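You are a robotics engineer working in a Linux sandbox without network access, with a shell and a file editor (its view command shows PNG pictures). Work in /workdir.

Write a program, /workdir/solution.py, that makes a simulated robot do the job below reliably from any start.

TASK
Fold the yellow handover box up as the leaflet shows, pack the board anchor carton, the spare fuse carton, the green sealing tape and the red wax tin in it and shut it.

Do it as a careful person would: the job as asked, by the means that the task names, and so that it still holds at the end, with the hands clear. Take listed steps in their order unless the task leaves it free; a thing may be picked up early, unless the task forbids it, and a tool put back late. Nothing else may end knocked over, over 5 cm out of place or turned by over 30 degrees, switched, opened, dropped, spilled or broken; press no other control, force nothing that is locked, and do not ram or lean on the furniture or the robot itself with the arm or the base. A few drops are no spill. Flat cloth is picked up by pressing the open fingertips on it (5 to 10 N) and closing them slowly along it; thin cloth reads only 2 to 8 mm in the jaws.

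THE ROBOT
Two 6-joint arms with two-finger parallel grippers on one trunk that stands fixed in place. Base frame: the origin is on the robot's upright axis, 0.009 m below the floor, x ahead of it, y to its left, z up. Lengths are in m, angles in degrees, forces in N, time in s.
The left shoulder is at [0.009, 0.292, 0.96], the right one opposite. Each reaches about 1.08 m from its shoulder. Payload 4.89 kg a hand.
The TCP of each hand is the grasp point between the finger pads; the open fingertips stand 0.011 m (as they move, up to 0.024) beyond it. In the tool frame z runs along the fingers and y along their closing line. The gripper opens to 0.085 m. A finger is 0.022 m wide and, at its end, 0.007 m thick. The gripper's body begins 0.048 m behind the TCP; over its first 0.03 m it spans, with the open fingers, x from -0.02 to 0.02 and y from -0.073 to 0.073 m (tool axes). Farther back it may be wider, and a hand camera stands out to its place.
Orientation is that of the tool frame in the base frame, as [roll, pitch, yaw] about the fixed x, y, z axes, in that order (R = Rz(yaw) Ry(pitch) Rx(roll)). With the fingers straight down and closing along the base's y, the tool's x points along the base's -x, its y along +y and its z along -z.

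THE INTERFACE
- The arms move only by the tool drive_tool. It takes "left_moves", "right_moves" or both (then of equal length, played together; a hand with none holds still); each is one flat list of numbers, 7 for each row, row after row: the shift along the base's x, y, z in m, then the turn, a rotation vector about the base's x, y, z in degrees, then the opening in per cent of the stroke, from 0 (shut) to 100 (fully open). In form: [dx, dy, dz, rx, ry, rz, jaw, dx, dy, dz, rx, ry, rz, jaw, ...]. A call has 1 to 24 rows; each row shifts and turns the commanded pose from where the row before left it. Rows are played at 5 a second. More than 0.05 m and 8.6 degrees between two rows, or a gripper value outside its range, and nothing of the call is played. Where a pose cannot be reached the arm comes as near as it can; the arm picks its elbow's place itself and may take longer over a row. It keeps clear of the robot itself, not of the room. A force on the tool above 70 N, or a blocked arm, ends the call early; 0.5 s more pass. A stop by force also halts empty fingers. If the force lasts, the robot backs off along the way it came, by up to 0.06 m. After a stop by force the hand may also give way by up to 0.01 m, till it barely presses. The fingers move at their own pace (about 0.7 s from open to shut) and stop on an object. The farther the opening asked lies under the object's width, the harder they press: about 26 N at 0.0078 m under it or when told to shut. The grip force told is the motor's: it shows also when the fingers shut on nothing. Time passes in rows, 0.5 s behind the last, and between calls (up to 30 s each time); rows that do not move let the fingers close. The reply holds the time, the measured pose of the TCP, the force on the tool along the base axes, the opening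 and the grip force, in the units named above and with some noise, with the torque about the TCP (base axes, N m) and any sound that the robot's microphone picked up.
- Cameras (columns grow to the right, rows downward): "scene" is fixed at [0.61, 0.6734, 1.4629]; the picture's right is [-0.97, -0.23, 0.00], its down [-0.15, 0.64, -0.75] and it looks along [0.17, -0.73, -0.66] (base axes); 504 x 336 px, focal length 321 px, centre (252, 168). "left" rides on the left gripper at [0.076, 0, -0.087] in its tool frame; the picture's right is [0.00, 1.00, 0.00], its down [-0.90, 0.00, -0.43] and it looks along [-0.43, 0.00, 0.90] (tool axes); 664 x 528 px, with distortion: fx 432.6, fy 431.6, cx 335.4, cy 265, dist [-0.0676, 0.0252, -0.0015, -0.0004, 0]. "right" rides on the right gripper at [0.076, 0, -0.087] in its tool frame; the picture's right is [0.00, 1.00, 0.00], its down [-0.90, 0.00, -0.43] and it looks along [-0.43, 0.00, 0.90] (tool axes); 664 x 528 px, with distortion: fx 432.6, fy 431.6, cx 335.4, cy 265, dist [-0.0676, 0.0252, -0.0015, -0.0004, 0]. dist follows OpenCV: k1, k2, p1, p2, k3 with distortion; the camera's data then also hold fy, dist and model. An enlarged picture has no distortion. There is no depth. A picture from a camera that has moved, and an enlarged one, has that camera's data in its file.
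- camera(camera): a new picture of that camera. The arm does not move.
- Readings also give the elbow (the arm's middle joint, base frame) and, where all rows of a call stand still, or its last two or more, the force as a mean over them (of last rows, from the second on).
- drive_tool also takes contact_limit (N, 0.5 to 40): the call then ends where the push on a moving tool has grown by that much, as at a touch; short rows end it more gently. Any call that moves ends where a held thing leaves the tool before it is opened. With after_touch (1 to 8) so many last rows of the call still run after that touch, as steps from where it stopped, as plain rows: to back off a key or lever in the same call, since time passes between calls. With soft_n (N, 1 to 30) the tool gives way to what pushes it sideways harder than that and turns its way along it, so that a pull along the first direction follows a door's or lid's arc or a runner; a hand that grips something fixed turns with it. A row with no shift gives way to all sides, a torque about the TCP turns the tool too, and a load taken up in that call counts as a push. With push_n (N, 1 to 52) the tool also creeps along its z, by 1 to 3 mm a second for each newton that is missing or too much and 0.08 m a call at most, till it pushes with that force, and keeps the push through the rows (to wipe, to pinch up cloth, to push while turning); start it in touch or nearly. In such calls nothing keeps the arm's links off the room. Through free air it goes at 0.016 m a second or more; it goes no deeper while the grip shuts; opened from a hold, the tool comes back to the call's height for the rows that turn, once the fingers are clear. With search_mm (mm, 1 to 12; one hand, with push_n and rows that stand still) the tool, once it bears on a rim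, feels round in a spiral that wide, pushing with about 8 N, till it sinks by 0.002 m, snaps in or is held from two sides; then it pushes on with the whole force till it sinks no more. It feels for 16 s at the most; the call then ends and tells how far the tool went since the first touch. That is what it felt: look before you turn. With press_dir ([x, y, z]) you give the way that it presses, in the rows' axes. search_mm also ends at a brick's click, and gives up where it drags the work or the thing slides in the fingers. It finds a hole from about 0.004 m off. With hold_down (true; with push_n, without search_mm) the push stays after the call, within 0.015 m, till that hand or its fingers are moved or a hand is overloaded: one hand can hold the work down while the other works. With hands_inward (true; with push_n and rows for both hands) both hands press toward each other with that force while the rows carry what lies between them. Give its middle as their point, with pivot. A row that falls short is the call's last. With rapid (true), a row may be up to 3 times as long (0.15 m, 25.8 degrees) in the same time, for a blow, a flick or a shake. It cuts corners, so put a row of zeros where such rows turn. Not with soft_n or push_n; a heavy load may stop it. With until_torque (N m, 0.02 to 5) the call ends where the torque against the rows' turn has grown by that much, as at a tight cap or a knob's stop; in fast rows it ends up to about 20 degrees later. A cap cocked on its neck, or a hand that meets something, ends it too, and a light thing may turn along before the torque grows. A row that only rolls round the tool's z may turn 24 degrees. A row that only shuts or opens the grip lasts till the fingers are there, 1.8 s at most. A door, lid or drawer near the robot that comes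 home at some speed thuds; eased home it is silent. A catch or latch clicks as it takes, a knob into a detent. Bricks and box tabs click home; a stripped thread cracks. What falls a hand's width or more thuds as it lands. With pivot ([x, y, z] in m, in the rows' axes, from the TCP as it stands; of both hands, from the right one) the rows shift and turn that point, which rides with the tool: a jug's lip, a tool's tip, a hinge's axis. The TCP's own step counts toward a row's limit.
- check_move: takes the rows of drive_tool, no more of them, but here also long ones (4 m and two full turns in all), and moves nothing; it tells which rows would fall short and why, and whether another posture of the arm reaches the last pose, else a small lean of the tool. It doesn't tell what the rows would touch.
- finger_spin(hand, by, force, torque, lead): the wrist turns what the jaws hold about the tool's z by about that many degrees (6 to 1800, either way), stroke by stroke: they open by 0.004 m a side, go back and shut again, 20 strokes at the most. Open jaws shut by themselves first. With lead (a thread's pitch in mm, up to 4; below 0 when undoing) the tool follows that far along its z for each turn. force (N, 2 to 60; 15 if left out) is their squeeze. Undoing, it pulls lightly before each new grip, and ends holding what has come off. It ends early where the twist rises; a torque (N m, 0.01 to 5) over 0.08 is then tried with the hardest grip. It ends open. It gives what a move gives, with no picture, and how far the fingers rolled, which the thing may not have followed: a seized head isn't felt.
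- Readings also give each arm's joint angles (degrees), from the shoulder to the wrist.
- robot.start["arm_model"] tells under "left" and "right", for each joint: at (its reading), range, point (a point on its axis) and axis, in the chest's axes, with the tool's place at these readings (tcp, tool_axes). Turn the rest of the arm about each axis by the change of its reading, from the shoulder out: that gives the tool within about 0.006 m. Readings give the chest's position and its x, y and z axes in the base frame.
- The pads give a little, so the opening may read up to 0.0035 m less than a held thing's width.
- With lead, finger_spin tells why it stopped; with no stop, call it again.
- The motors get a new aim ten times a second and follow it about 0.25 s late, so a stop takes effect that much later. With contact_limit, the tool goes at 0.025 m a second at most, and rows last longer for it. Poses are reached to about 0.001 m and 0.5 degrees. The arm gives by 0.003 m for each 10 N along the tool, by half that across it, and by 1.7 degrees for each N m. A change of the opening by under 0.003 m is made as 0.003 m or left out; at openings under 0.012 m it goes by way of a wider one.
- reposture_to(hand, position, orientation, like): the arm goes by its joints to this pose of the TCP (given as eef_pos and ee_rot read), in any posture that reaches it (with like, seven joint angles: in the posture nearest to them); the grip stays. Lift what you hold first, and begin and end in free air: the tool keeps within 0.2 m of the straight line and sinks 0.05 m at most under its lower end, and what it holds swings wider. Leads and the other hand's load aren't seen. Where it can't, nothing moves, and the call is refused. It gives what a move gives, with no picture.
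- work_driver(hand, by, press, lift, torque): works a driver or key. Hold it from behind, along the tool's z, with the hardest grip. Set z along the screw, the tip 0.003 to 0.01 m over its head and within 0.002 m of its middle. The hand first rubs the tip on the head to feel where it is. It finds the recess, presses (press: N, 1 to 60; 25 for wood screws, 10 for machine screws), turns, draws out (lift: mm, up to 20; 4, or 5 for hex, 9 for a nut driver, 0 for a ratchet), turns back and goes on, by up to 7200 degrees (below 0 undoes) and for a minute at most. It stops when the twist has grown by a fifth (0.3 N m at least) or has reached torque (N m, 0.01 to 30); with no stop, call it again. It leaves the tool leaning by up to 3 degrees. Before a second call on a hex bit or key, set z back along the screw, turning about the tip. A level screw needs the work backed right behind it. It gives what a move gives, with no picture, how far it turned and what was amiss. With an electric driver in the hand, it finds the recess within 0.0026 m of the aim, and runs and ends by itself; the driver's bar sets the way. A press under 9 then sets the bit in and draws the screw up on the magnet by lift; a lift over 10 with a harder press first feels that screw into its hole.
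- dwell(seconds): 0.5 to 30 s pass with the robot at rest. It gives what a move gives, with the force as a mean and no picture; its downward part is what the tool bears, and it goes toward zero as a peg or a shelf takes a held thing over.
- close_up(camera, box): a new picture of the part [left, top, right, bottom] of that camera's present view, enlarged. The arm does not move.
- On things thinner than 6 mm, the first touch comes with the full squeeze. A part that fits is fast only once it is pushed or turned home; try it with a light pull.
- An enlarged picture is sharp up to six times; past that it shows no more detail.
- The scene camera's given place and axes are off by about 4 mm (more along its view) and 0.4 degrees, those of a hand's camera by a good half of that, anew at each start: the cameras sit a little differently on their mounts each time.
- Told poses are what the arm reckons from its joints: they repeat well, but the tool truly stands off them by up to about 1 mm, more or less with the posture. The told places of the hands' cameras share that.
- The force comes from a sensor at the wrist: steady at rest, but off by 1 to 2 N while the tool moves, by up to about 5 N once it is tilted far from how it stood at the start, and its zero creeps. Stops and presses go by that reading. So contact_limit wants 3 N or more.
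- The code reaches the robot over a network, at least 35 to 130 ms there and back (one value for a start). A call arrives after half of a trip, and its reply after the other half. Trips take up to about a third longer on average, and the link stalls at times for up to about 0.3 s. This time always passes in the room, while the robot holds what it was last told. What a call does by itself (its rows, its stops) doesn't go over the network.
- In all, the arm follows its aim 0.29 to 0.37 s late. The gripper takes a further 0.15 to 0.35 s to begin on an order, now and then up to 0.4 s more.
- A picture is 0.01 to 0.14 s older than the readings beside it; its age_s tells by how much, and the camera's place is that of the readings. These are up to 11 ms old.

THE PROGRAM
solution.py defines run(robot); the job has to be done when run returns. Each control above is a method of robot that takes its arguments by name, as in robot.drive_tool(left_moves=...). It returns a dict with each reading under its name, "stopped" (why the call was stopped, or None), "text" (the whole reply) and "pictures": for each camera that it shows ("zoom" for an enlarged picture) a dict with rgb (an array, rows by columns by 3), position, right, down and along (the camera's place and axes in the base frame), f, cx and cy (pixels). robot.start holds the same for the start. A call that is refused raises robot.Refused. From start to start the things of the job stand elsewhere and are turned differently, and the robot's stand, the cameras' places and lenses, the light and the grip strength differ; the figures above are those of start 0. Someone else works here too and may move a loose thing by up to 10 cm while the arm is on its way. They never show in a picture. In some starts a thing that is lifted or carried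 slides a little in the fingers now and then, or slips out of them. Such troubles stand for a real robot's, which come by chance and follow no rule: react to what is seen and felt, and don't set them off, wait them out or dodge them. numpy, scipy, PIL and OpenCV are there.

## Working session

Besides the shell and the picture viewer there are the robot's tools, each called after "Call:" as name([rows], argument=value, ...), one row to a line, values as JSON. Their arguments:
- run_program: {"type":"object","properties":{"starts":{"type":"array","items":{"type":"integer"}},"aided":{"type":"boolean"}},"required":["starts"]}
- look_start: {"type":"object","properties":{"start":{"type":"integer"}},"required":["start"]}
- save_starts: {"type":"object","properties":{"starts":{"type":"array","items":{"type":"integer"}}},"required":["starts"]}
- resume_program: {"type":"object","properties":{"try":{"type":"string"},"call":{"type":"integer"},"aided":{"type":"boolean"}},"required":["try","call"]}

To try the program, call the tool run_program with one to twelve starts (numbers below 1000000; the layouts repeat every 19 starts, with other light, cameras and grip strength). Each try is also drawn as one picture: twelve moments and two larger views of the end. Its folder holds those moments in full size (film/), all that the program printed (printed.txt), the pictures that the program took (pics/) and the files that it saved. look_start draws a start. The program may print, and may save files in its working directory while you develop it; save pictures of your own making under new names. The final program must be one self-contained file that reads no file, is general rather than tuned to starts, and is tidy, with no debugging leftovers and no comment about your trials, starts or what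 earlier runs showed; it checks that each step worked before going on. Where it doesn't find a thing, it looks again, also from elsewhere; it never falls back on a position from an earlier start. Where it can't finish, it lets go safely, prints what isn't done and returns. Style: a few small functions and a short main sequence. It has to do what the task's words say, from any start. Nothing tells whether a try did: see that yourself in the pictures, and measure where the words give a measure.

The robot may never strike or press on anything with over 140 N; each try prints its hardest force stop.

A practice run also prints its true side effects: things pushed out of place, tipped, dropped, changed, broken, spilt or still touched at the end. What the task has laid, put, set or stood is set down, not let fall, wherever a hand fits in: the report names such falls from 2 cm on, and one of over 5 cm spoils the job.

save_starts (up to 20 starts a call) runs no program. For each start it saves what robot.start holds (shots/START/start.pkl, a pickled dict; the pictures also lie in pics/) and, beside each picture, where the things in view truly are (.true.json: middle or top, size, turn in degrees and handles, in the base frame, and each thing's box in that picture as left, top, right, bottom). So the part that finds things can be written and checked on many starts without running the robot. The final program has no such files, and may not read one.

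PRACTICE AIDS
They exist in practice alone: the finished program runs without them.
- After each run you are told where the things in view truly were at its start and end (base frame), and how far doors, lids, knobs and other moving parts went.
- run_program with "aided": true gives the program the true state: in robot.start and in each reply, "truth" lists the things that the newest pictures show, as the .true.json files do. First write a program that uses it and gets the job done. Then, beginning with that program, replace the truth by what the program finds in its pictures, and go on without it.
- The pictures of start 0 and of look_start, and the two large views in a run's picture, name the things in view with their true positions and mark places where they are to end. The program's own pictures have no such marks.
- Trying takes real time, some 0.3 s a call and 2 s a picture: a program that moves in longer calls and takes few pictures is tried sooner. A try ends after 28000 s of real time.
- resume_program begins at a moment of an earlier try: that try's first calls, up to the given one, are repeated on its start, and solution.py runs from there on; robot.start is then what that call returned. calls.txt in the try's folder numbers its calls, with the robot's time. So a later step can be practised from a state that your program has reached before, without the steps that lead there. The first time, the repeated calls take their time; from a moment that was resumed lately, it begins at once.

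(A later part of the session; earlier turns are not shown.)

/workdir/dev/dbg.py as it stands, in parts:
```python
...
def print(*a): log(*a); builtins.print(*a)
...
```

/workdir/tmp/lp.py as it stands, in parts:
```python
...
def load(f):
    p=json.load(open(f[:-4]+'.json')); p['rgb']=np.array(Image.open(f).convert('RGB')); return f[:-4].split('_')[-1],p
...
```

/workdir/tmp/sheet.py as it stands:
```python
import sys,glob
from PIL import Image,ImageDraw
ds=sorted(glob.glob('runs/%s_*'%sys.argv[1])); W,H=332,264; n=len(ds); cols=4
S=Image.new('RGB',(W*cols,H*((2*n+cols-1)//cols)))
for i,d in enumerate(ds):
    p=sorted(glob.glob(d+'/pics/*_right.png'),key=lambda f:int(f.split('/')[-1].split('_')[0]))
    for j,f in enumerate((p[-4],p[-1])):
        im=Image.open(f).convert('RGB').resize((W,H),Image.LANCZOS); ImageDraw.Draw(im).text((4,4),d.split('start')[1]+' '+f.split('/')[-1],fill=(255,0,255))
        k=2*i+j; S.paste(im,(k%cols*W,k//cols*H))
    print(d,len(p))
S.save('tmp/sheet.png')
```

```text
truly, at the start (base frame, m): yellow handover box middle [0.735, 0.304, 0.744], turned -16.0 degrees; board anchor carton middle [0.78, -0.023, 0.765], turned 57.0 degrees; yellow handover box inside top [0.735, 0.306, 0.746], turned -16.0 degrees; spare fuse carton middle [0.806, -0.152, 0.765], turned 63.0 degrees; green sealing tape middle [0.855, -0.065, 0.764], turned 60.0 degrees; red wax tin middle [0.731, -0.11, 0.765], turned 60.0 degrees; yellow handover box left side middle [0.621, 0.337, 0.744], turned to 0.0 degrees (shut 90.0, open 0.0); yellow handover box left back ear middle [0.655, 0.455, 0.744], turned to 0.0 degrees (shut 90.0, open 0.0); yellow handover box left front ear middle [0.588, 0.219, 0.744], turned to -0.0 degrees (shut 90.0, open 0.0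); yellow handover box back wall middle [0.769, 0.423, 0.744], turned to -0.0 degrees (shut 90.0, open 0.0); spares board middle [0.793, -0.087, 0.749], turned 60.0 degrees; yellow handover box front wall middle [0.701, 0.186, 0.744], turned to -0.0 degrees (shut 90.0, open 0.0); yellow handover box left lid wing middle [0.699, 0.569, 0.744], turned to 0.0 degrees (shut 90.0, open 0.0); yellow handover box wall top middle [0.693, 0.157, 0.744], turned to -0.0 degrees (shut 90.0, open 0.0); yellow handover box inner wall middle [0.684, 0.129, 0.744], turned to 0.0 degrees (shut 90.0, open 0.0); yellow handover box lid middle [0.802, 0.536, 0.744], turned to 0.0 degrees (shut 90.0, open 0.0)
truly, at the end (base frame, m): yellow handover box middle [0.67, 0.159, 0.744], turned -19.0 degrees; yellow handover box wall top middle [0.64, 0.071, 0.797], turned to 93.0 degrees (shut 90.0, open 0.0); yellow handover box front wall middle [0.638, 0.068, 0.771], turned to 89.5 degrees (shut 90.0, open 0.0); yellow handover box inner wall middle [0.641, 0.074, 0.771], turned to 87.5 degrees (shut 90.0, open 0.0); yellow handover box lid flap middle [0.642, 0.078, 0.773], turned to 85.5 degrees (shut 90.0, open 0.0); yellow handover box lid middle [0.673, 0.166, 0.796], turned to 93.0 degrees (shut 90.0, open 0.0); yellow handover box left lid wing middle [0.592, 0.191, 0.776], turned to 96.5 degrees (shut 90.0, open 0.0); yellow handover box left side middle [0.584, 0.189, 0.771], turned to 89.6 degrees (shut 90.0, open 0.0); yellow handover box right lid wing middle [0.751, 0.135, 0.776], turned to 97.2 degrees (shut 90.0, open 0.0); yellow handover box right side middle [0.757, 0.129, 0.771], turned to 89.6 degrees (shut 90.0, open 0.0); yellow handover box left back ear middle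 [0.642, 0.268, 0.771], turned to 89.5 degrees (shut 90.0, open 0.0); spares board middle [0.793, -0.087, 0.749], turned 60.0 degrees; yellow handover box back wall middle [0.702, 0.252, 0.771], turned to 87.7 degrees (shut 90.0, open 0.0)
truly, parts that move: yellow handover box left side turns from 90 (shut) to 0 (open) degrees: 0 at the start, 0 to 160.4 on the way, 89.6 at the end; yellow handover box left back ear turns from 90 (shut) to 0 (open) degrees: 0 at the start, -76.6 to 139.8 on the way, 89.5 at the end; yellow handover box left front ear turns from 90 (shut) to 0 (open) degrees: -0 at the start, -76.6 to 140.4 on the way, 89.6 at the end; yellow handover box back wall turns from 90 (shut) to 0 (open) degrees: -0 at the start, -0.1 to 90.1 on the way, 87.7 at the end; yellow handover box front wall turns from 90 (shut) to 0 (open) degrees: -0 at the start, -0.9 to 91.1 on the way, 89.5 at the end; yellow handover box left lid wing turns from 90 (shut) to 0 (open) degrees: 0 at the start, 0 to 166.8 on the way, 96.5 at the end; yellow handover box wall top turns from 90 (shut) to 0 (open) degrees: -0 at the start, -0.2 to 98.4 on the way, 93 at the end; yellow handover box inner wall turns from 90 (shut) to 0 (open) degrees: 0 at the start, -4.7 to 108.9 on the way, 87.5 at the end
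The box is folded, packed and shut.

start 143: the program ran to its end; ended at 1325 s after 724 calls; force stops 0; side effects: none; picture: runs/070_start143/film.png
truly, at the start (base frame, m): yellow handover box middle [0.832, 0.186, 0.747], turned 10.0 degrees; board anchor carton middle [0.796, -0.177, 0.768], turned -179.0 degrees; yellow handover box inside top [0.832, 0.187, 0.748], turned 10.0 degrees; spare fuse carton middle [0.889, -0.084, 0.767], turned -173.0 degrees; green sealing tape middle [0.79, -0.092, 0.767], turned -176.0 degrees; red wax tin middle [0.896, -0.17, 0.767], turned -176.0 degrees; yellow handover box left back ear middle [0.694, 0.285, 0.747], turned to 0.0 degrees (shut 90.0, open 0.0); yellow handover box left side middle [0.716, 0.165, 0.747], turned to 0.0 degrees (shut 90.0, open 0.0); yellow handover box left lid wing middle [0.683, 0.408, 0.747], turned to 0.0 degrees (shut 90.0, open 0.0); yellow handover box back wall middle [0.81, 0.307, 0.747], turned to -0.0 degrees (shut 90.0, open 0.0); yellow handover box left front ear middle [0.738, 0.044, 0.747], turned to -0.0 degrees (shut 90.0, open 0.0); yellow handover box lid middle [0.79, 0.423, 0.747], turned to -0.0 degrees (shut 90.0, open 0.0); yellow handover box front wall middle [0.854, 0.064, 0.747], turned to -0.0 degrees (shut 90.0, open 0.0); yellow handover box wall top middle [0.86, 0.035, 0.747], turned to -0.0 degrees (shut 90.0, open 0.0); yellow handover box lid flap middle [0.769, 0.535, 0.747], turned to 0.0 degrees (shut 90.0, open 0.0); yellow handover box right back ear middle [0.927, 0.327, 0.747], turned to 0.0 degrees (shut 90.0, open 0.0)
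truly, at the end (base frame, m): yellow handover box middle [0.787, 0.098, 0.747], turned 5.0 degrees; yellow handover box wall top middle [0.794, 0.004, 0.8], turned to 93.0 degrees (shut 90.0, open 0.0); yellow handover box front wall middle [0.795, 0.001, 0.773], turned to 89.5 degrees (shut 90.0, open 0.0); yellow handover box inner wall middle [0.794, 0.008, 0.773], turned to 87.5 degrees (shut 90.0, open 0.0); yellow handover box lid flap middle [0.794, 0.012, 0.776], turned to 85.5 degrees (shut 90.0, open 0.0); spares board middle [0.843, -0.131, 0.751], turned -176.0 degrees; yellow handover box lid middle [0.787, 0.105, 0.799], turned to 92.9 degrees (shut 90.0, open 0.0); yellow handover box left lid wing middle [0.702, 0.095, 0.778], turned to 96.2 degrees (shut 90.0, open 0.0); yellow handover box left side middle [0.696, 0.09, 0.773], turned to 89.6 degrees (shut 90.0, open 0.0); yellow handover box right lid wing middle [0.872, 0.108, 0.778], turned to 95.1 degrees (shut 90.0, open 0.0); yellow handover box right side middle [0.879, 0.105, 0.773], turned to 89.6 degrees (shut 90.0, open 0.0); yellow handover box left back ear middle [0.718, 0.186, 0.773], turned to 89.5 degrees (shut 90.0, open 0.0); yellow handover box back wall middle [0.779, 0.195, 0.773], turned to 87.7 degrees (shut 90.0, open 0.0)
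truly, parts that move: yellow handover box left back ear turns from 90 (shut) to 0 (open) degrees: 0 at the start, -76.6 to 139.7 on the way, 89.5 at the end; yellow handover box left side turns from 90 (shut) to 0 (open) degrees: 0 at the start, -0.1 to 160.4 on the way, 89.6 at the end; yellow handover box left lid wing turns from 90 (shut) to 0 (open) degrees: 0 at the start, -4 to 166.2 on the way, 96.2 at the end; yellow handover box back wall turns from 90 (shut) to 0 (open) degrees: -0 at the start, -0.7 to 90.1 on the way, 87.7 at the end; yellow handover box left front ear turns from 90 (shut) to 0 (open) degrees: -0 at the start, -76.6 to 140.4 on the way, 89.6 at the end; yellow handover box lid turns from 90 (shut) to 0 (open) degrees: -0 at the start, -0 to 93 on the way, 92.9 at the end; yellow handover box front wall turns from 90 (shut) to 0 (open) degrees: -0 at the start, -0.4 to 90.5 on the way, 89.5 at the end; yellow handover box wall top turns from 90 (shut) to 0 (open) degrees: -0 at the start, -0.2 to 97.7 on the way, 93 at the end
The box is folded, packed and shut.

start 144: the program ran to its end; ended at 1262 s after 705 calls; force stops 0; side effects: none; picture: runs/070_start144/film.png
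truly, at the start (base frame, m): yellow handover box middle [0.766, 0.308, 0.748], turned 20.0 degrees; board anchor carton middle [0.851, -0.175, 0.769], turned -120.0 degrees; yellow handover box inside top [0.766, 0.309, 0.75], turned 20.0 degrees; spare fuse carton middle [0.821, -0.046, 0.769], turned -114.0 degrees; green sealing tape middle [0.775, -0.135, 0.768], turned -117.0 degrees; red wax tin middle [0.897, -0.086, 0.769], turned -117.0 degrees; yellow handover box left side middle [0.655, 0.267, 0.748], turned to 0.0 degrees (shut 90.0, open 0.0); yellow handover box left back ear middle [0.613, 0.382, 0.748], turned to 0.0 degrees (shut 90.0, open 0.0); yellow handover box back wall middle [0.723, 0.423, 0.748], turned to -0.0 degrees (shut 90.0, open 0.0); yellow handover box left front ear middle [0.698, 0.152, 0.748], turned to -0.0 degrees (shut 90.0, open 0.0); yellow handover box left lid wing middle [0.58, 0.5, 0.748], turned to 0.0 degrees (shut 90.0, open 0.0); yellow handover box front wall middle [0.809, 0.192, 0.748], turned to -0.0 degrees (shut 90.0, open 0.0); yellow handover box lid middle [0.682, 0.534, 0.748], turned to 0.0 degrees (shut 90.0, open 0.0); yellow handover box wall top middle [0.819, 0.164, 0.748], turned to -0.0 degrees (shut 90.0, open 0.0); yellow handover box right side middle [0.877, 0.349, 0.748], turned to 0.0 degrees (shut 90.0, open 0.0); yellow handover box right back ear middle [0.834, 0.464, 0.748], turned to 0.0 degrees (shut 90.0, open 0.0)
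truly, at the end (base frame, m): yellow handover box middle [0.691, 0.187, 0.748], turned 14.0 degrees; yellow handover box wall top middle [0.713, 0.096, 0.801], turned to 93.8 degrees (shut 90.0, open 0.0); yellow handover box front wall middle [0.714, 0.093, 0.775], turned to 89.5 degrees (shut 90.0, open 0.0); yellow handover box inner wall middle [0.712, 0.1, 0.775], turned to 86.7 degrees (shut 90.0, open 0.0); yellow handover box lid flap middle [0.711, 0.104, 0.776], turned to 85.0 degrees (shut 90.0, open 0.0); yellow handover box lid middle [0.689, 0.194, 0.8], turned to 93.4 degrees (shut 90.0, open 0.0); spares board middle [0.836, -0.11, 0.753], turned -117.0 degrees; yellow handover box left lid wing middle [0.608, 0.171, 0.779], turned to 97.8 degrees (shut 90.0, open 0.0); yellow handover box left side middle [0.602, 0.165, 0.775], turned to 89.7 degrees (shut 90.0, open 0.0); yellow handover box left back ear middle [0.608, 0.263, 0.775], turned to 89.5 degrees (shut 90.0, open 0.0); yellow handover box right lid wing middle [0.772, 0.211, 0.779], turned to 97.1 degrees (shut 90.0, open 0.0); yellow handover box right side middle [0.78, 0.209, 0.775], turned to 89.7 degrees (shut 90.0, open 0.0); yellow handover box back wall middle [0.668, 0.282, 0.775], turned to 87.7 degrees (shut 90.0, open 0.0)
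truly, parts that move: yellow handover box left side turns from 90 (shut) to 0 (open) degrees: 0 at the start, 0 to 160.3 on the way, 89.7 at the end; yellow handover box left back ear turns from 90 (shut) to 0 (open) degrees: 0 at the start, -76 to 139.8 on the way, 89.5 at the end; yellow handover box back wall turns from 90 (shut) to 0 (open) degrees: -0 at the start, -0.2 to 90 on the way, 87.7 at the end; yellow handover box left front ear turns from 90 (shut) to 0 (open) degrees: -0 at the start, -76.1 to 139.9 on the way, 89.6 at the end; yellow handover box left lid wing turns from 90 (shut) to 0 (open) degrees: 0 at the start, -0.9 to 169.2 on the way, 97.8 at the end; yellow handover box front wall turns from 90 (shut) to 0 (open) degrees: -0 at the start, -0.8 to 90.8 on the way, 89.5 at the end; yellow handover box lid turns from 90 (shut) to 0 (open) degrees: 0 at the start, -0.2 to 93.4 on the way, 93.4 at the end; yellow handover box wall top turns from 90 (shut) to 0 (open) degrees: -0 at the start, -0.2 to 97.5 on the way, 93.8 at the end
The box is folded, packed and shut.

start 145: the program ran to its end; ended at 1313 s after 741 calls; force stops 0; side effects: none; picture: runs/070_start145/film.png
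truly, at the start (base frame, m): yellow handover box middle [0.778, 0.253, 0.74], turned 24.0 degrees; board anchor carton middle [0.797, -0.259, 0.761], turned -129.0 degrees; yellow handover box inside top [0.777, 0.255, 0.742], turned 24.0 degrees; spare fuse carton middle [0.787, -0.127, 0.761], turned -123.0 degrees; green sealing tape middle [0.728, -0.208, 0.76], turned -126.0 degrees; red wax tin middle [0.856, -0.178, 0.761], turned -126.0 degrees; yellow handover box left side middle [0.67, 0.205, 0.74], turned to 0.0 degrees (shut 90.0, open 0.0); yellow handover box left back ear middle [0.62, 0.317, 0.74], turned to 0.0 degrees (shut 90.0, open 0.0); yellow handover box left front ear middle [0.72, 0.093, 0.74], turned to -0.0 degrees (shut 90.0, open 0.0); spares board middle [0.792, -0.193, 0.745], turned -126.0 degrees; yellow handover box back wall middle [0.727, 0.366, 0.74], turned to -0.0 degrees (shut 90.0, open 0.0); yellow handover box left lid wing middle [0.579, 0.432, 0.74], turned to 0.0 degrees (shut 90.0, open 0.0); yellow handover box front wall middle [0.828, 0.141, 0.74], turned to -0.0 degrees (shut 90.0, open 0.0); yellow handover box wall top middle [0.84, 0.114, 0.74], turned to -0.0 degrees (shut 90.0, open 0.0); yellow handover box inner wall middle [0.852, 0.087, 0.74], turned to -0.0 degrees (shut 90.0, open 0.0); yellow handover box lid middle [0.679, 0.473, 0.74], turned to -0.0 degrees (shut 90.0, open 0.0)
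truly, at the end (base frame, m): yellow handover box middle [0.777, 0.1, 0.74], turned 21.0 degrees; yellow handover box wall top middle [0.81, 0.012, 0.793], turned to 94.2 degrees (shut 90.0, open 0.0); spares board middle [0.792, -0.193, 0.745], turned -126.0 degrees; yellow handover box front wall middle [0.811, 0.009, 0.767], turned to 89.5 degrees (shut 90.0, open 0.0); yellow handover box inner wall middle [0.809, 0.015, 0.766], turned to 86.3 degrees (shut 90.0, open 0.0); yellow handover box lid flap middle [0.808, 0.02, 0.768], turned to 85.4 degrees (shut 90.0, open 0.0); yellow handover box lid middle [0.775, 0.106, 0.792], turned to 93.1 degrees (shut 90.0, open 0.0); yellow handover box left lid wing middle [0.697, 0.074, 0.771], turned to 97.2 degrees (shut 90.0, open 0.0); yellow handover box left side middle [0.692, 0.068, 0.767], turned to 89.7 degrees (shut 90.0, open 0.0); yellow handover box right lid wing middle [0.856, 0.133, 0.771], turned to 95.7 degrees (shut 90.0, open 0.0); yellow handover box right side middle [0.863, 0.132, 0.767], turned to 89.7 degrees (shut 90.0, open 0.0); yellow handover box left back ear middle [0.686, 0.166, 0.767], turned to 89.5 degrees (shut 90.0, open 0.0); yellow handover box back wall middle [0.743, 0.191, 0.767], turned to 87.7 degrees (shut 90.0, open 0.0)
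truly, parts that move: yellow handover box left side turns from 90 (shut) to 0 (open) degrees: 0 at the start, 0 to 160.7 on the way, 89.7 at the end; yellow handover box left back ear turns from 90 (shut) to 0 (open) degrees: 0 at the start, -77.4 to 139.8 on the way, 89.5 at the end; yellow handover box left front ear turns from 90 (shut) to 0 (open) degrees: -0 at the start, -77.5 to 140.5 on the way, 89.6 at the end; yellow handover box back wall turns from 90 (shut) to 0 (open) degrees: -0 at the start, -0.7 to 89.2 on the way, 87.7 at the end; yellow handover box left lid wing turns from 90 (shut) to 0 (open) degrees: 0 at the start, 0 to 168.4 on the way, 97.2 at the end; yellow handover box front wall turns from 90 (shut) to 0 (open) degrees: -0 at the start, -0.1 to 90.9 on the way, 89.5 at the end; yellow handover box wall top turns from 90 (shut) to 0 (open) degrees: -0 at the start, -0.2 to 98.3 on the way, 94.2 at the end; yellow handover box inner wall turns from 90 (shut) to 0 (open) degrees: -0 at the start, -4 to 109.2 on the way, 86.3 at the end
The box is folded, packed and shut.
```

```bash
cd /workdir && python3 tmp/sheet.py 070; cat tmp/pry.py; cat dev/pack.py
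```

```text
runs/070_start134 40
runs/070_start135 34
runs/070_start136 30
runs/070_start137 31
runs/070_start138 32
runs/070_start139 31
runs/070_start140 29
runs/070_start141 31
runs/070_start142 32
runs/070_start143 34
runs/070_start144 31
runs/070_start145 33
import re,glob,sys,numpy as np
for f in sorted(glob.glob('runs/%s_*/log.txt'%sys.argv[1])):
    L=[re.match(r'(\d+) ([LR]) (\S+) g(\S+) F (\S+)(.*)',l) for l in open(f)]; L=[m for m in L if m]
    P=[np.array(m[3].split(','),float) for m in L]; F=[np.array(m[5].split(','),float) for m in L]
    for i in range(len(L)-11):
        if float(L[i][4].split("/")[0])>84 and 70<P[i][2]<78 and 8<P[i+1][2]<14 and P[i+2][2]<8:
            out=P[i+2]-P[i+3]; out[2]=0; out=np.round(out/np.linalg.norm(out))
            k=next(j for j in range(i+3,len(L)-1) if int(L[j+1][1])>int(L[j][1])+1)
            nm=re.findall(r'(\w+)=(\S+)',' '.join(m[6] for m in L[i+3:k+2]))
            fr=lambda a,b:' '.join('%.0f'%((F[j]-F[i+1])@out) for j in range(a,b))
            print(f[14:16].rstrip('/'),L[i][1],'r%.1f'%(P[k-7]@out+42.3),'lv %.1f %.1f Fz %.0f'%(P[i+2][2],P[k-7][2],(F[k-7]-F[i+1])[2]),fr(i+3,k-6),'|',fr(k-6,k+1),nm and nm[0][0],','.join(v for n,v in nm if n==nm[0][0]))
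# ---------------------------------------------------------------- packing

def item_place(rig, item):
    foot, along = rig.items[item.name]
    return rig.local(foot), along @ frame(rig.known)[1]


def room_for_hand(rig, item, axes):
    """How far the open fingers stay from the walls and from the other items, when they stand astride this one."""
    outline = [(x * half, y * (item.width / 2 + 7 + thick), -height) for x in (-1, 0, 1) for y in (-1, 1)
               for height, half, most in ((0, 11, 7), (18, 11, 10), (36, 12, 14), (54, 15, 27)) for thick in (0, most / 2, most)]
    points = item_place(rig, item)[0] + outline @ axes.T
    gaps = [abs(abs(points[:, :2] / (HALF_X, EAR_Y)).max(axis=1) - 1) * HALF_X - 5]
    for other in set(ITEMS) - {item}:
        foot, along = item_place(rig, other)
        way = abs((points - foot) @ np.column_stack([along, np.cross(Z, along), Z]))
        gaps.append((way - (other.length / 2, other.width / 2, 21)).max(axis=1))
    return np.min(gaps)


def choose_grip(rig, item):
    """The room, the camera's side and the lean of the best grip across the item."""
    foot, along = item_place(rig, item)
    home = toward_shoulder(rig, "right", foot)
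    sides = [along, -along] if item.length > item.width else [turn(Z, a) @ home for a in range(-100, 101, 10)]
    grips = []
    for side in sides:
        for lean in (0, 12, 19, 26):
            axes = pointing(side, side, lean)
            room, reach = room_for_hand(rig, item, axes), spare_reach(rig, "right", pose(foot, axes))
            grips.append((4 * min(reach, 12) + 4 * min(room, 8) + 10 * side @ home - abs(lean - 12) / 5, room, side, lean))
    return max(grips, key=lambda grip: grip[0])[1:]


def draw_clear(rig, item):
    """Draws an item that the fingers do not fit round away from the wall, under a fingertip."""
    foot = item_place(rig, item)[0] * (1, 1, 0)
    across = X if abs(foot[0]) > abs(foot[1]) else Y
    way = (*item.berth, 0) - foot if in_box(foot) else 50 * np.sign(foot @ across) * across
    axes = pointing(-across, toward_shoulder(rig, "right", foot), 10)
    rig.travel("right", pose(foot + 80 * Z, axes))
    rig.move("right", pose(foot + 12 * Z, axes), step=4, contact_limit=4)
    rig.move("right", rig.shifted("right", -2 * Z), rig.shifted("right", way - 2 * Z), step=6)
    let_go(rig, "right")


def in_box(foot):
    return abs(foot[:2]).max() < 78


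def pick(rig, item, side, lean):
    """Grips the item just above what it stands on; False if it has moved meanwhile or is not held."""
    axes, wide = pointing(side, side, lean), item.width + 14
    expected = item_place(rig, item)[0]
    rig.travel("right", pose(expected + 75 * Z, axes, 85))
    if not spot_item(rig, take_view(rig, "right"), item):
        return False
    foot = item_place(rig, item)[0]
    if np.linalg.norm(foot - expected) > 12:
        return False
    rig.move("right", pose(foot + 60 * Z, axes, wide))
    rig.move("right", pose((*foot[:2], -3), axes, wide), step=4, contact_limit=4)
    level = rig.tip("right")[2] - 10 * sin(lean)
    if abs(level - foot[2]) < 6:
        rig.move("right", rig.shifted("right", (2 + finger_length(item.width) - finger_length(wide)) * Z))
        rig.set_gap("right", item.width - 5)
        if holds_item(rig, item):
            return True
        rig.set_gap("right", wide)
    elif level < BOARD + 3:
        rig.items[item.name][0][2] += level - foot[2]
    rig.move("right", rig.shifted("right", 80 * Z))
    return False


def between_fingers(rig, item):
    return -3.6 < rig.gap("right") - item.width < 6


def holds_item(rig, item):
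    return between_fingers(rig, item) and rig.reading["right_grip_force"] > 5


def set_down(rig, item, goal):
    """Lowers the item to the goal, past a light brush with the lid if need be, and lets go."""
    for attempt in range(3):
        rig.move("right", (goal[0] - 3 * Z, *goal[1:]), step=4, contact_limit=4)
        if rig.standing("right")[0][2] < goal[0][2] + 3:
            break
    rig.set_gap("right", item.width + 6)
    rig.move("right", rig.shifted("right", 90 * Z))


def place(rig, item, lean):
    """Carries the item low, over the front wall, to its berth; if it slides as it is lifted, it is put back."""
    def at(x, y, height, axes=pointing(-X, -X, max(lean, 12))):
        return *pose((x, y, height + 2 + 10 * sin(lean)), axes, item.width)[:2], item.width - 5

    look(rig, "back", "lid", hands=["left"])
    gripped, (x, y, _) = rig.shifted("right"), rig.tip("right")
    low_way = [at(item.berth[0], -185, 42), at(item.berth[0], -150, 70)] if y < -185 else []
    rig.move("right", at(x, y, 42 if low_way else 70, gripped[1]), step=20)
    if not holds_item(rig, item):
        if between_fingers(rig, item):
            set_down(rig, item, gripped)
        return
    for goal in [*low_way, at(*item.berth, 70)]:
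        before = rig.tip("right")
        rig.move("right", goal, step=20)
        if not between_fingers(rig, item):
            rig.items[item.name] = rig.world((before + rig.tip("right")) * (0.5, 0.5, 0)), X
            return
    set_down(rig, item, at(*item.berth, CARD))
    rig.items[item.name] = rig.world(np.array([*item.berth, CARD])), X


def pack_item(rig, item):
    for attempt in range(9):
        find_items(rig, [item])
        foot = item_place(rig, item)[0]
        if np.linalg.norm(foot[:2] - item.berth) < 15 or attempt > 4 and in_box(foot):
            return
        room, side, lean = choose_grip(rig, item)
        if room < -2:
            draw_clear(rig, item)
        elif pick(rig, item, side, lean):
            place(rig, item, lean)
    raise Failed(f"the {item.name} could not be packed")


def pack(rig):
    """pack the spares"""
    for item in ITEMS:
        pack_item(rig, item)
```

View /workdir/tmp/sheet.png

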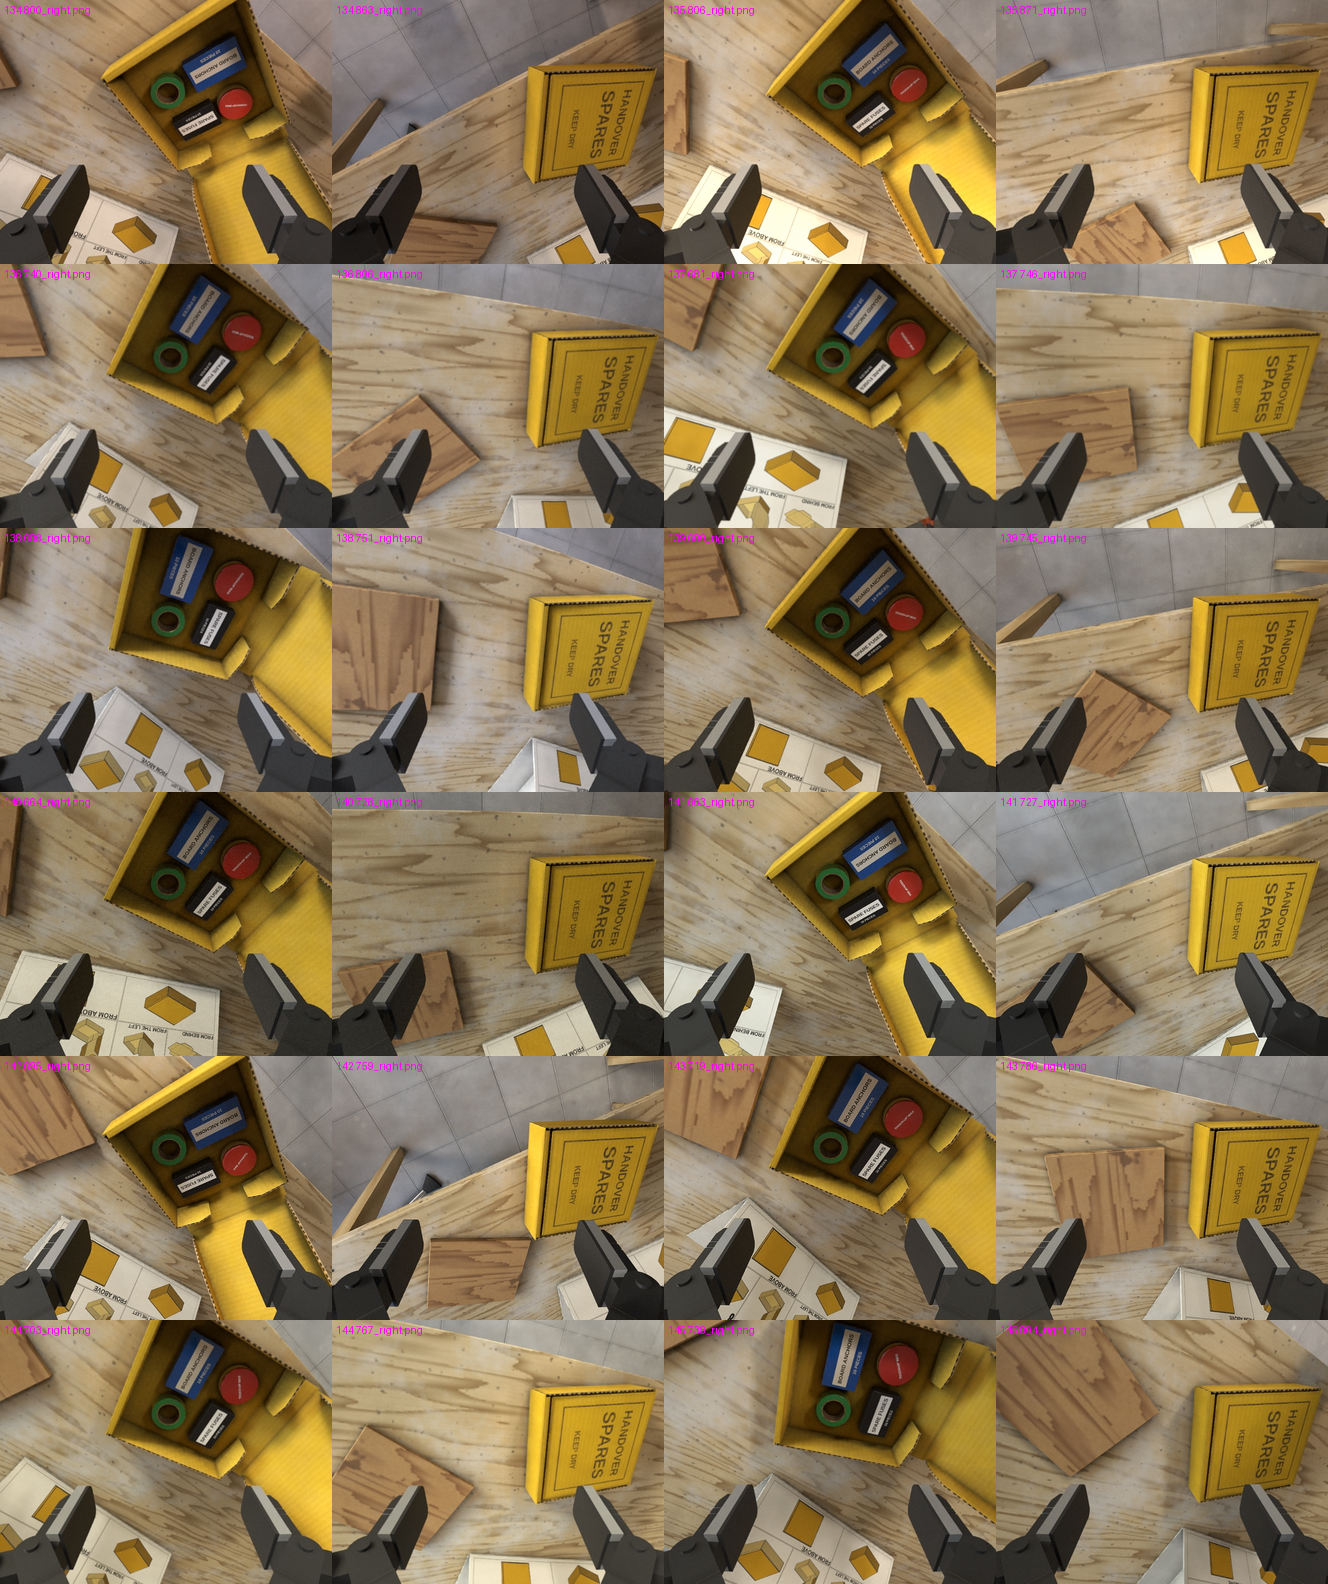

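```bash
cd /workdir && cat > tmp/seq.py <<'E'
import glob,sys
from PIL import Image,ImageDraw
d=sys.argv[1]; n=int(sys.argv[2])
p=sorted(glob.glob(d+'/pics/*_right.png'),key=lambda f:int(f.split('/')[-1].split('_')[0]))[-n-3:-3]
W,H=332,264; c=5
S=Image.new('RGB',(W*c,H*((len(p)+c-1)//c)))
for k,f in enumerate(p):
    im=Image.open(f).convert('RGB').resize((W,H),Image.LANCZOS); ImageDraw.Draw(im).text((4,4),f.split('/')[-1],fill=(255,0,255)); S.paste(im,(k%c*W,k//c*H))
S.save(sys.argv[3])
E
python3 tmp/seq.py runs/070_start134 25 tmp/s134.png; python3 tmp/seq.py runs/069_start132 25 tmp/s132.png
```

```text
(no output)
```

View /workdir/tmp/s134.png

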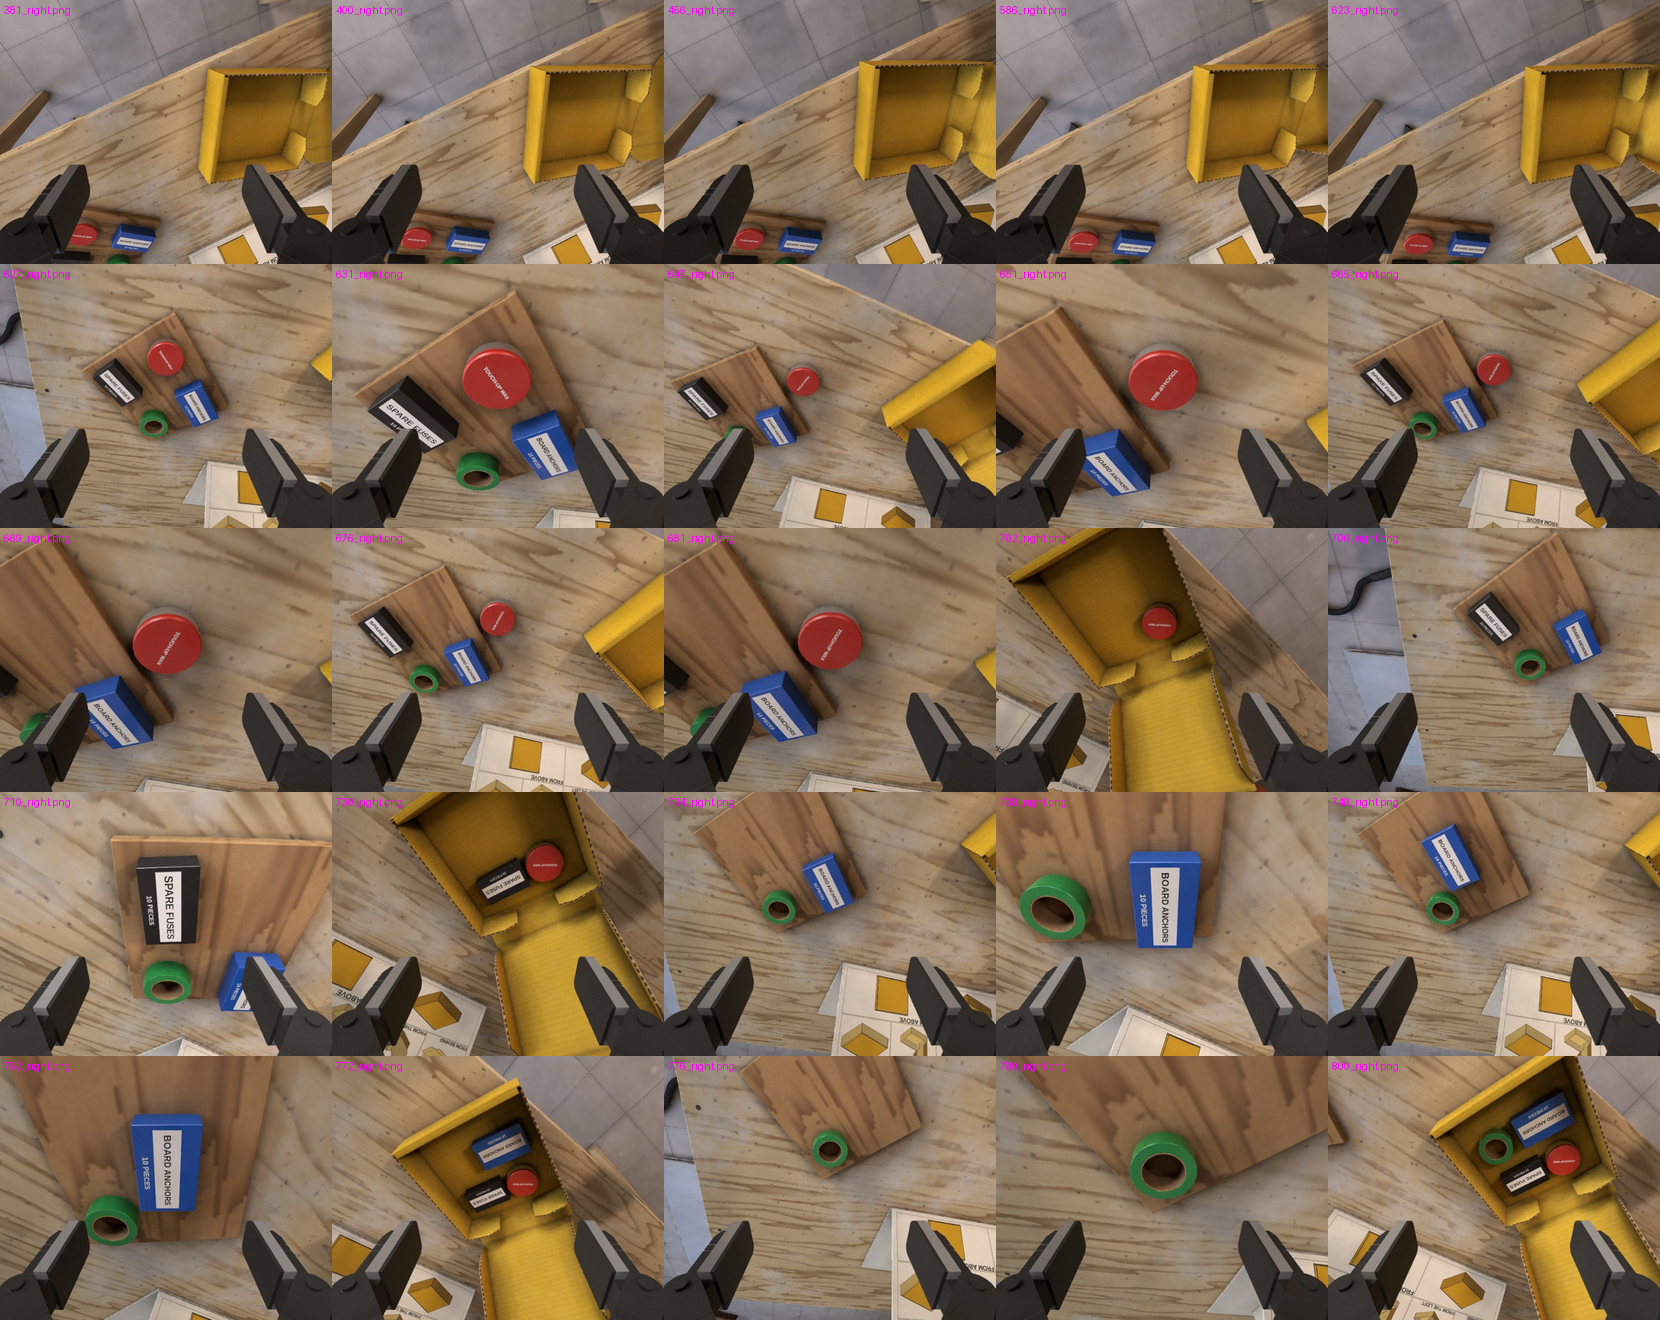

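View /workdir/tmp/s132.png

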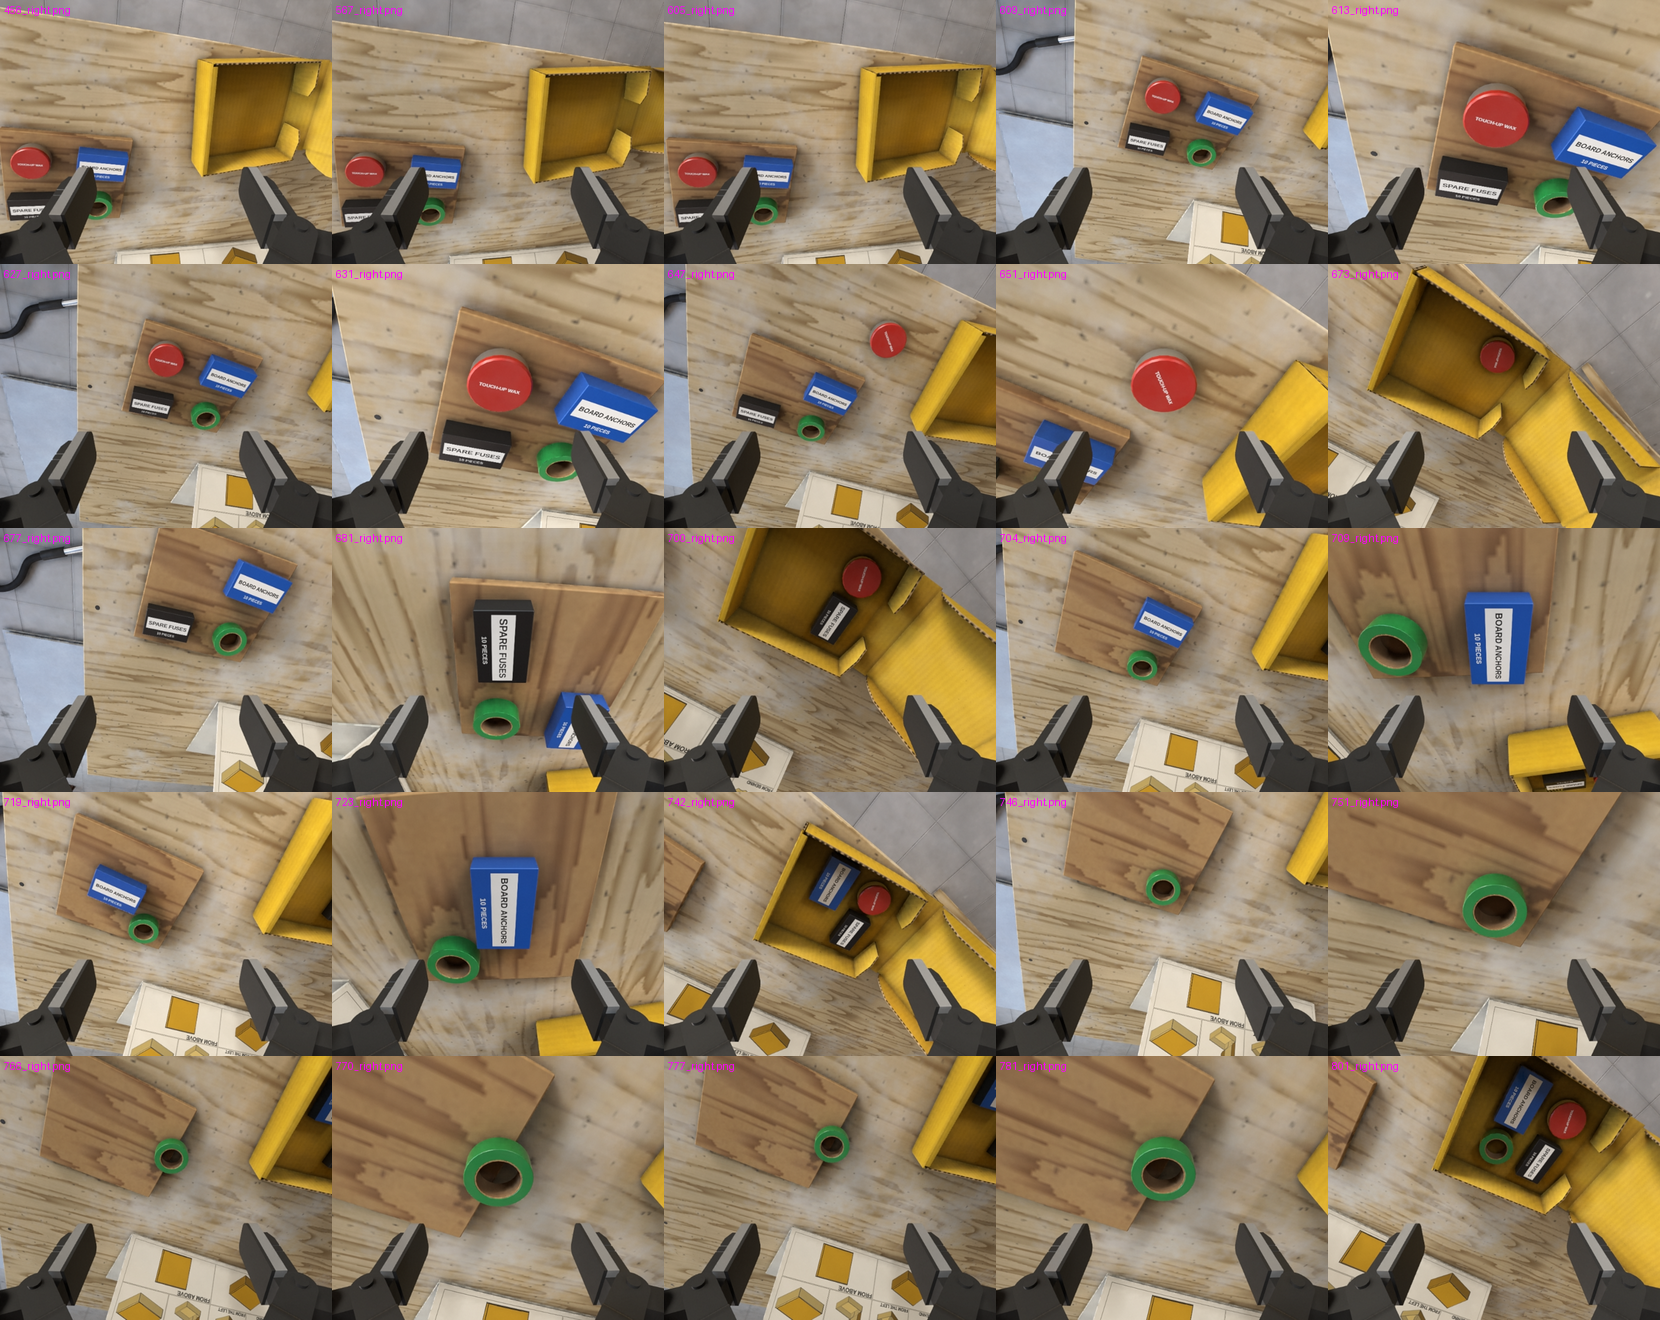

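```bash
cd /workdir && cat runs/070_start134/pics/631_right.json | head -40; python3 - <<'E'
import glob,json
for d in sorted(glob.glob('runs/069_*')+glob.glob('runs/070_*')):
    p=sorted(glob.glob(d+'/pics/*_right.json'),key=lambda f:int(f.split('/')[-1].split('_')[0]))
    z=[(int(f.split('/')[-1].split('_')[0]),json.load(open(f))) for f in p]
    key=[k for k in z[0][1] if 'pos' in k][0]
    low=[n for n,j in z if j[key][2]<0.99]
    print(d,len(p),len(low),low)
E
```

```text
{"position": [0.684, -0.301, 0.9177], "right": [-0.1881, 0.9821, -0.0041], "down": [0.7795, 0.1518, 0.6077], "along": [0.5975, 0.1112, -0.7941], "f": 432.6, "cx": 335.4, "cy": 265.0, "fy": 431.6, "dist": [-0.0676, 0.0252, -0.0015, -0.0004, 0], "model": "radial", "age_s": 0.05}runs/069_start122 31 4 [669, 699, 727, 755]
runs/069_start123 32 4 [596, 626, 654, 680]
runs/069_start124 35 4 [652, 680, 708, 735]
runs/069_start125 31 4 [634, 664, 691, 719]
runs/069_start126 31 4 [597, 627, 655, 682]
runs/069_start127 30 4 [561, 591, 619, 647]
runs/069_start128 31 4 [576, 606, 634, 662]
runs/069_start129 35 5 [624, 654, 668, 696, 724]
runs/069_start130 36 6 [652, 671, 683, 712, 740, 768]
runs/069_start131 33 4 [604, 632, 660, 690]
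runs/069_start132 41 9 [613, 631, 651, 681, 709, 723, 751, 770, 781]
runs/069_start133 30 4 [711, 741, 769, 796]
runs/070_start134 40 8 [631, 651, 669, 681, 710, 738, 752, 780]
runs/070_start135 34 5 [687, 717, 745, 759, 787]
runs/070_start136 30 4 [635, 665, 693, 720]
runs/070_start137 31 4 [576, 606, 634, 662]
runs/070_start138 32 4 [583, 612, 640, 668]
runs/070_start139 31 4 [575, 605, 633, 661]
runs/070_start140 29 4 [559, 589, 617, 644]
runs/070_start141 31 4 [558, 588, 615, 643]
runs/070_start142 32 4 [594, 624, 652, 678]
runs/070_start143 34 5 [596, 623, 653, 672, 699]
runs/070_start144 31 4 [598, 628, 656, 684]
runs/070_start145 33 5 [613, 633, 663, 691, 719]
```

```bash
cd /workdir && python3 - <<'E'
import glob
from PIL import Image,ImageDraw
rows=[('runs/069_start129',648,692),('runs/069_start130',646,690),('runs/070_start135',739,783),('runs/070_start143',647,695),('runs/070_start145',607,659)]
W,H=280,222
S=Image.new('RGB',(W*6,H*len(rows)))
for r,(d,a,b) in enumerate(rows):
    p=[f for f in sorted(glob.glob(d+'/pics/*_right.png'),key=lambda f:int(f.split('/')[-1].split('_')[0])) if a<=int(f.split('/')[-1].split('_')[0])<=b][:6]
    for k,f in enumerate(p):
        im=Image.open(f).convert('RGB').resize((W,H),Image.LANCZOS); ImageDraw.Draw(im).text((4,4),d[-3:]+' '+f.split('/')[-1],fill=(255,0,255)); S.paste(im,(k*W,r*H))
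S.save('tmp/retries.png')
E
cmp solution.py old/solution_069.py && cmp solution.py runs/070_start134/solution.py && echo same; grep -nE "open\(|pickle|imwrite|imread|truth|np\.load|print\(" solution.py; grep -nE "#" solution.py | head -80; wc -l solution.py
```

```text
same
1220:            print(f"Stopped, as {trouble}. Not done:", ", ".join(dict.fromkeys(each.__doc__ for each in STEPS[number:])))
1223:    print("The box is folded, packed and shut.")
37:# ---------------------------------------------------------------- moving
190:# ---------------------------------------------------------------- seeing
371:# ---------------------------------------------------------------- finding the box and making room
492:# ---------------------------------------------------------------- finding the spares
561:# ---------------------------------------------------------------- holding and sliding the box
632:# ---------------------------------------------------------------- folding; the sides and the ears
787:# ---------------------------------------------------------------- the front wall
886:# ---------------------------------------------------------------- the back wall and the lid
972:# ---------------------------------------------------------------- packing
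1108:# ---------------------------------------------------------------- shutting
1188:# ---------------------------------------------------------------- the job
1223 solution.py
```

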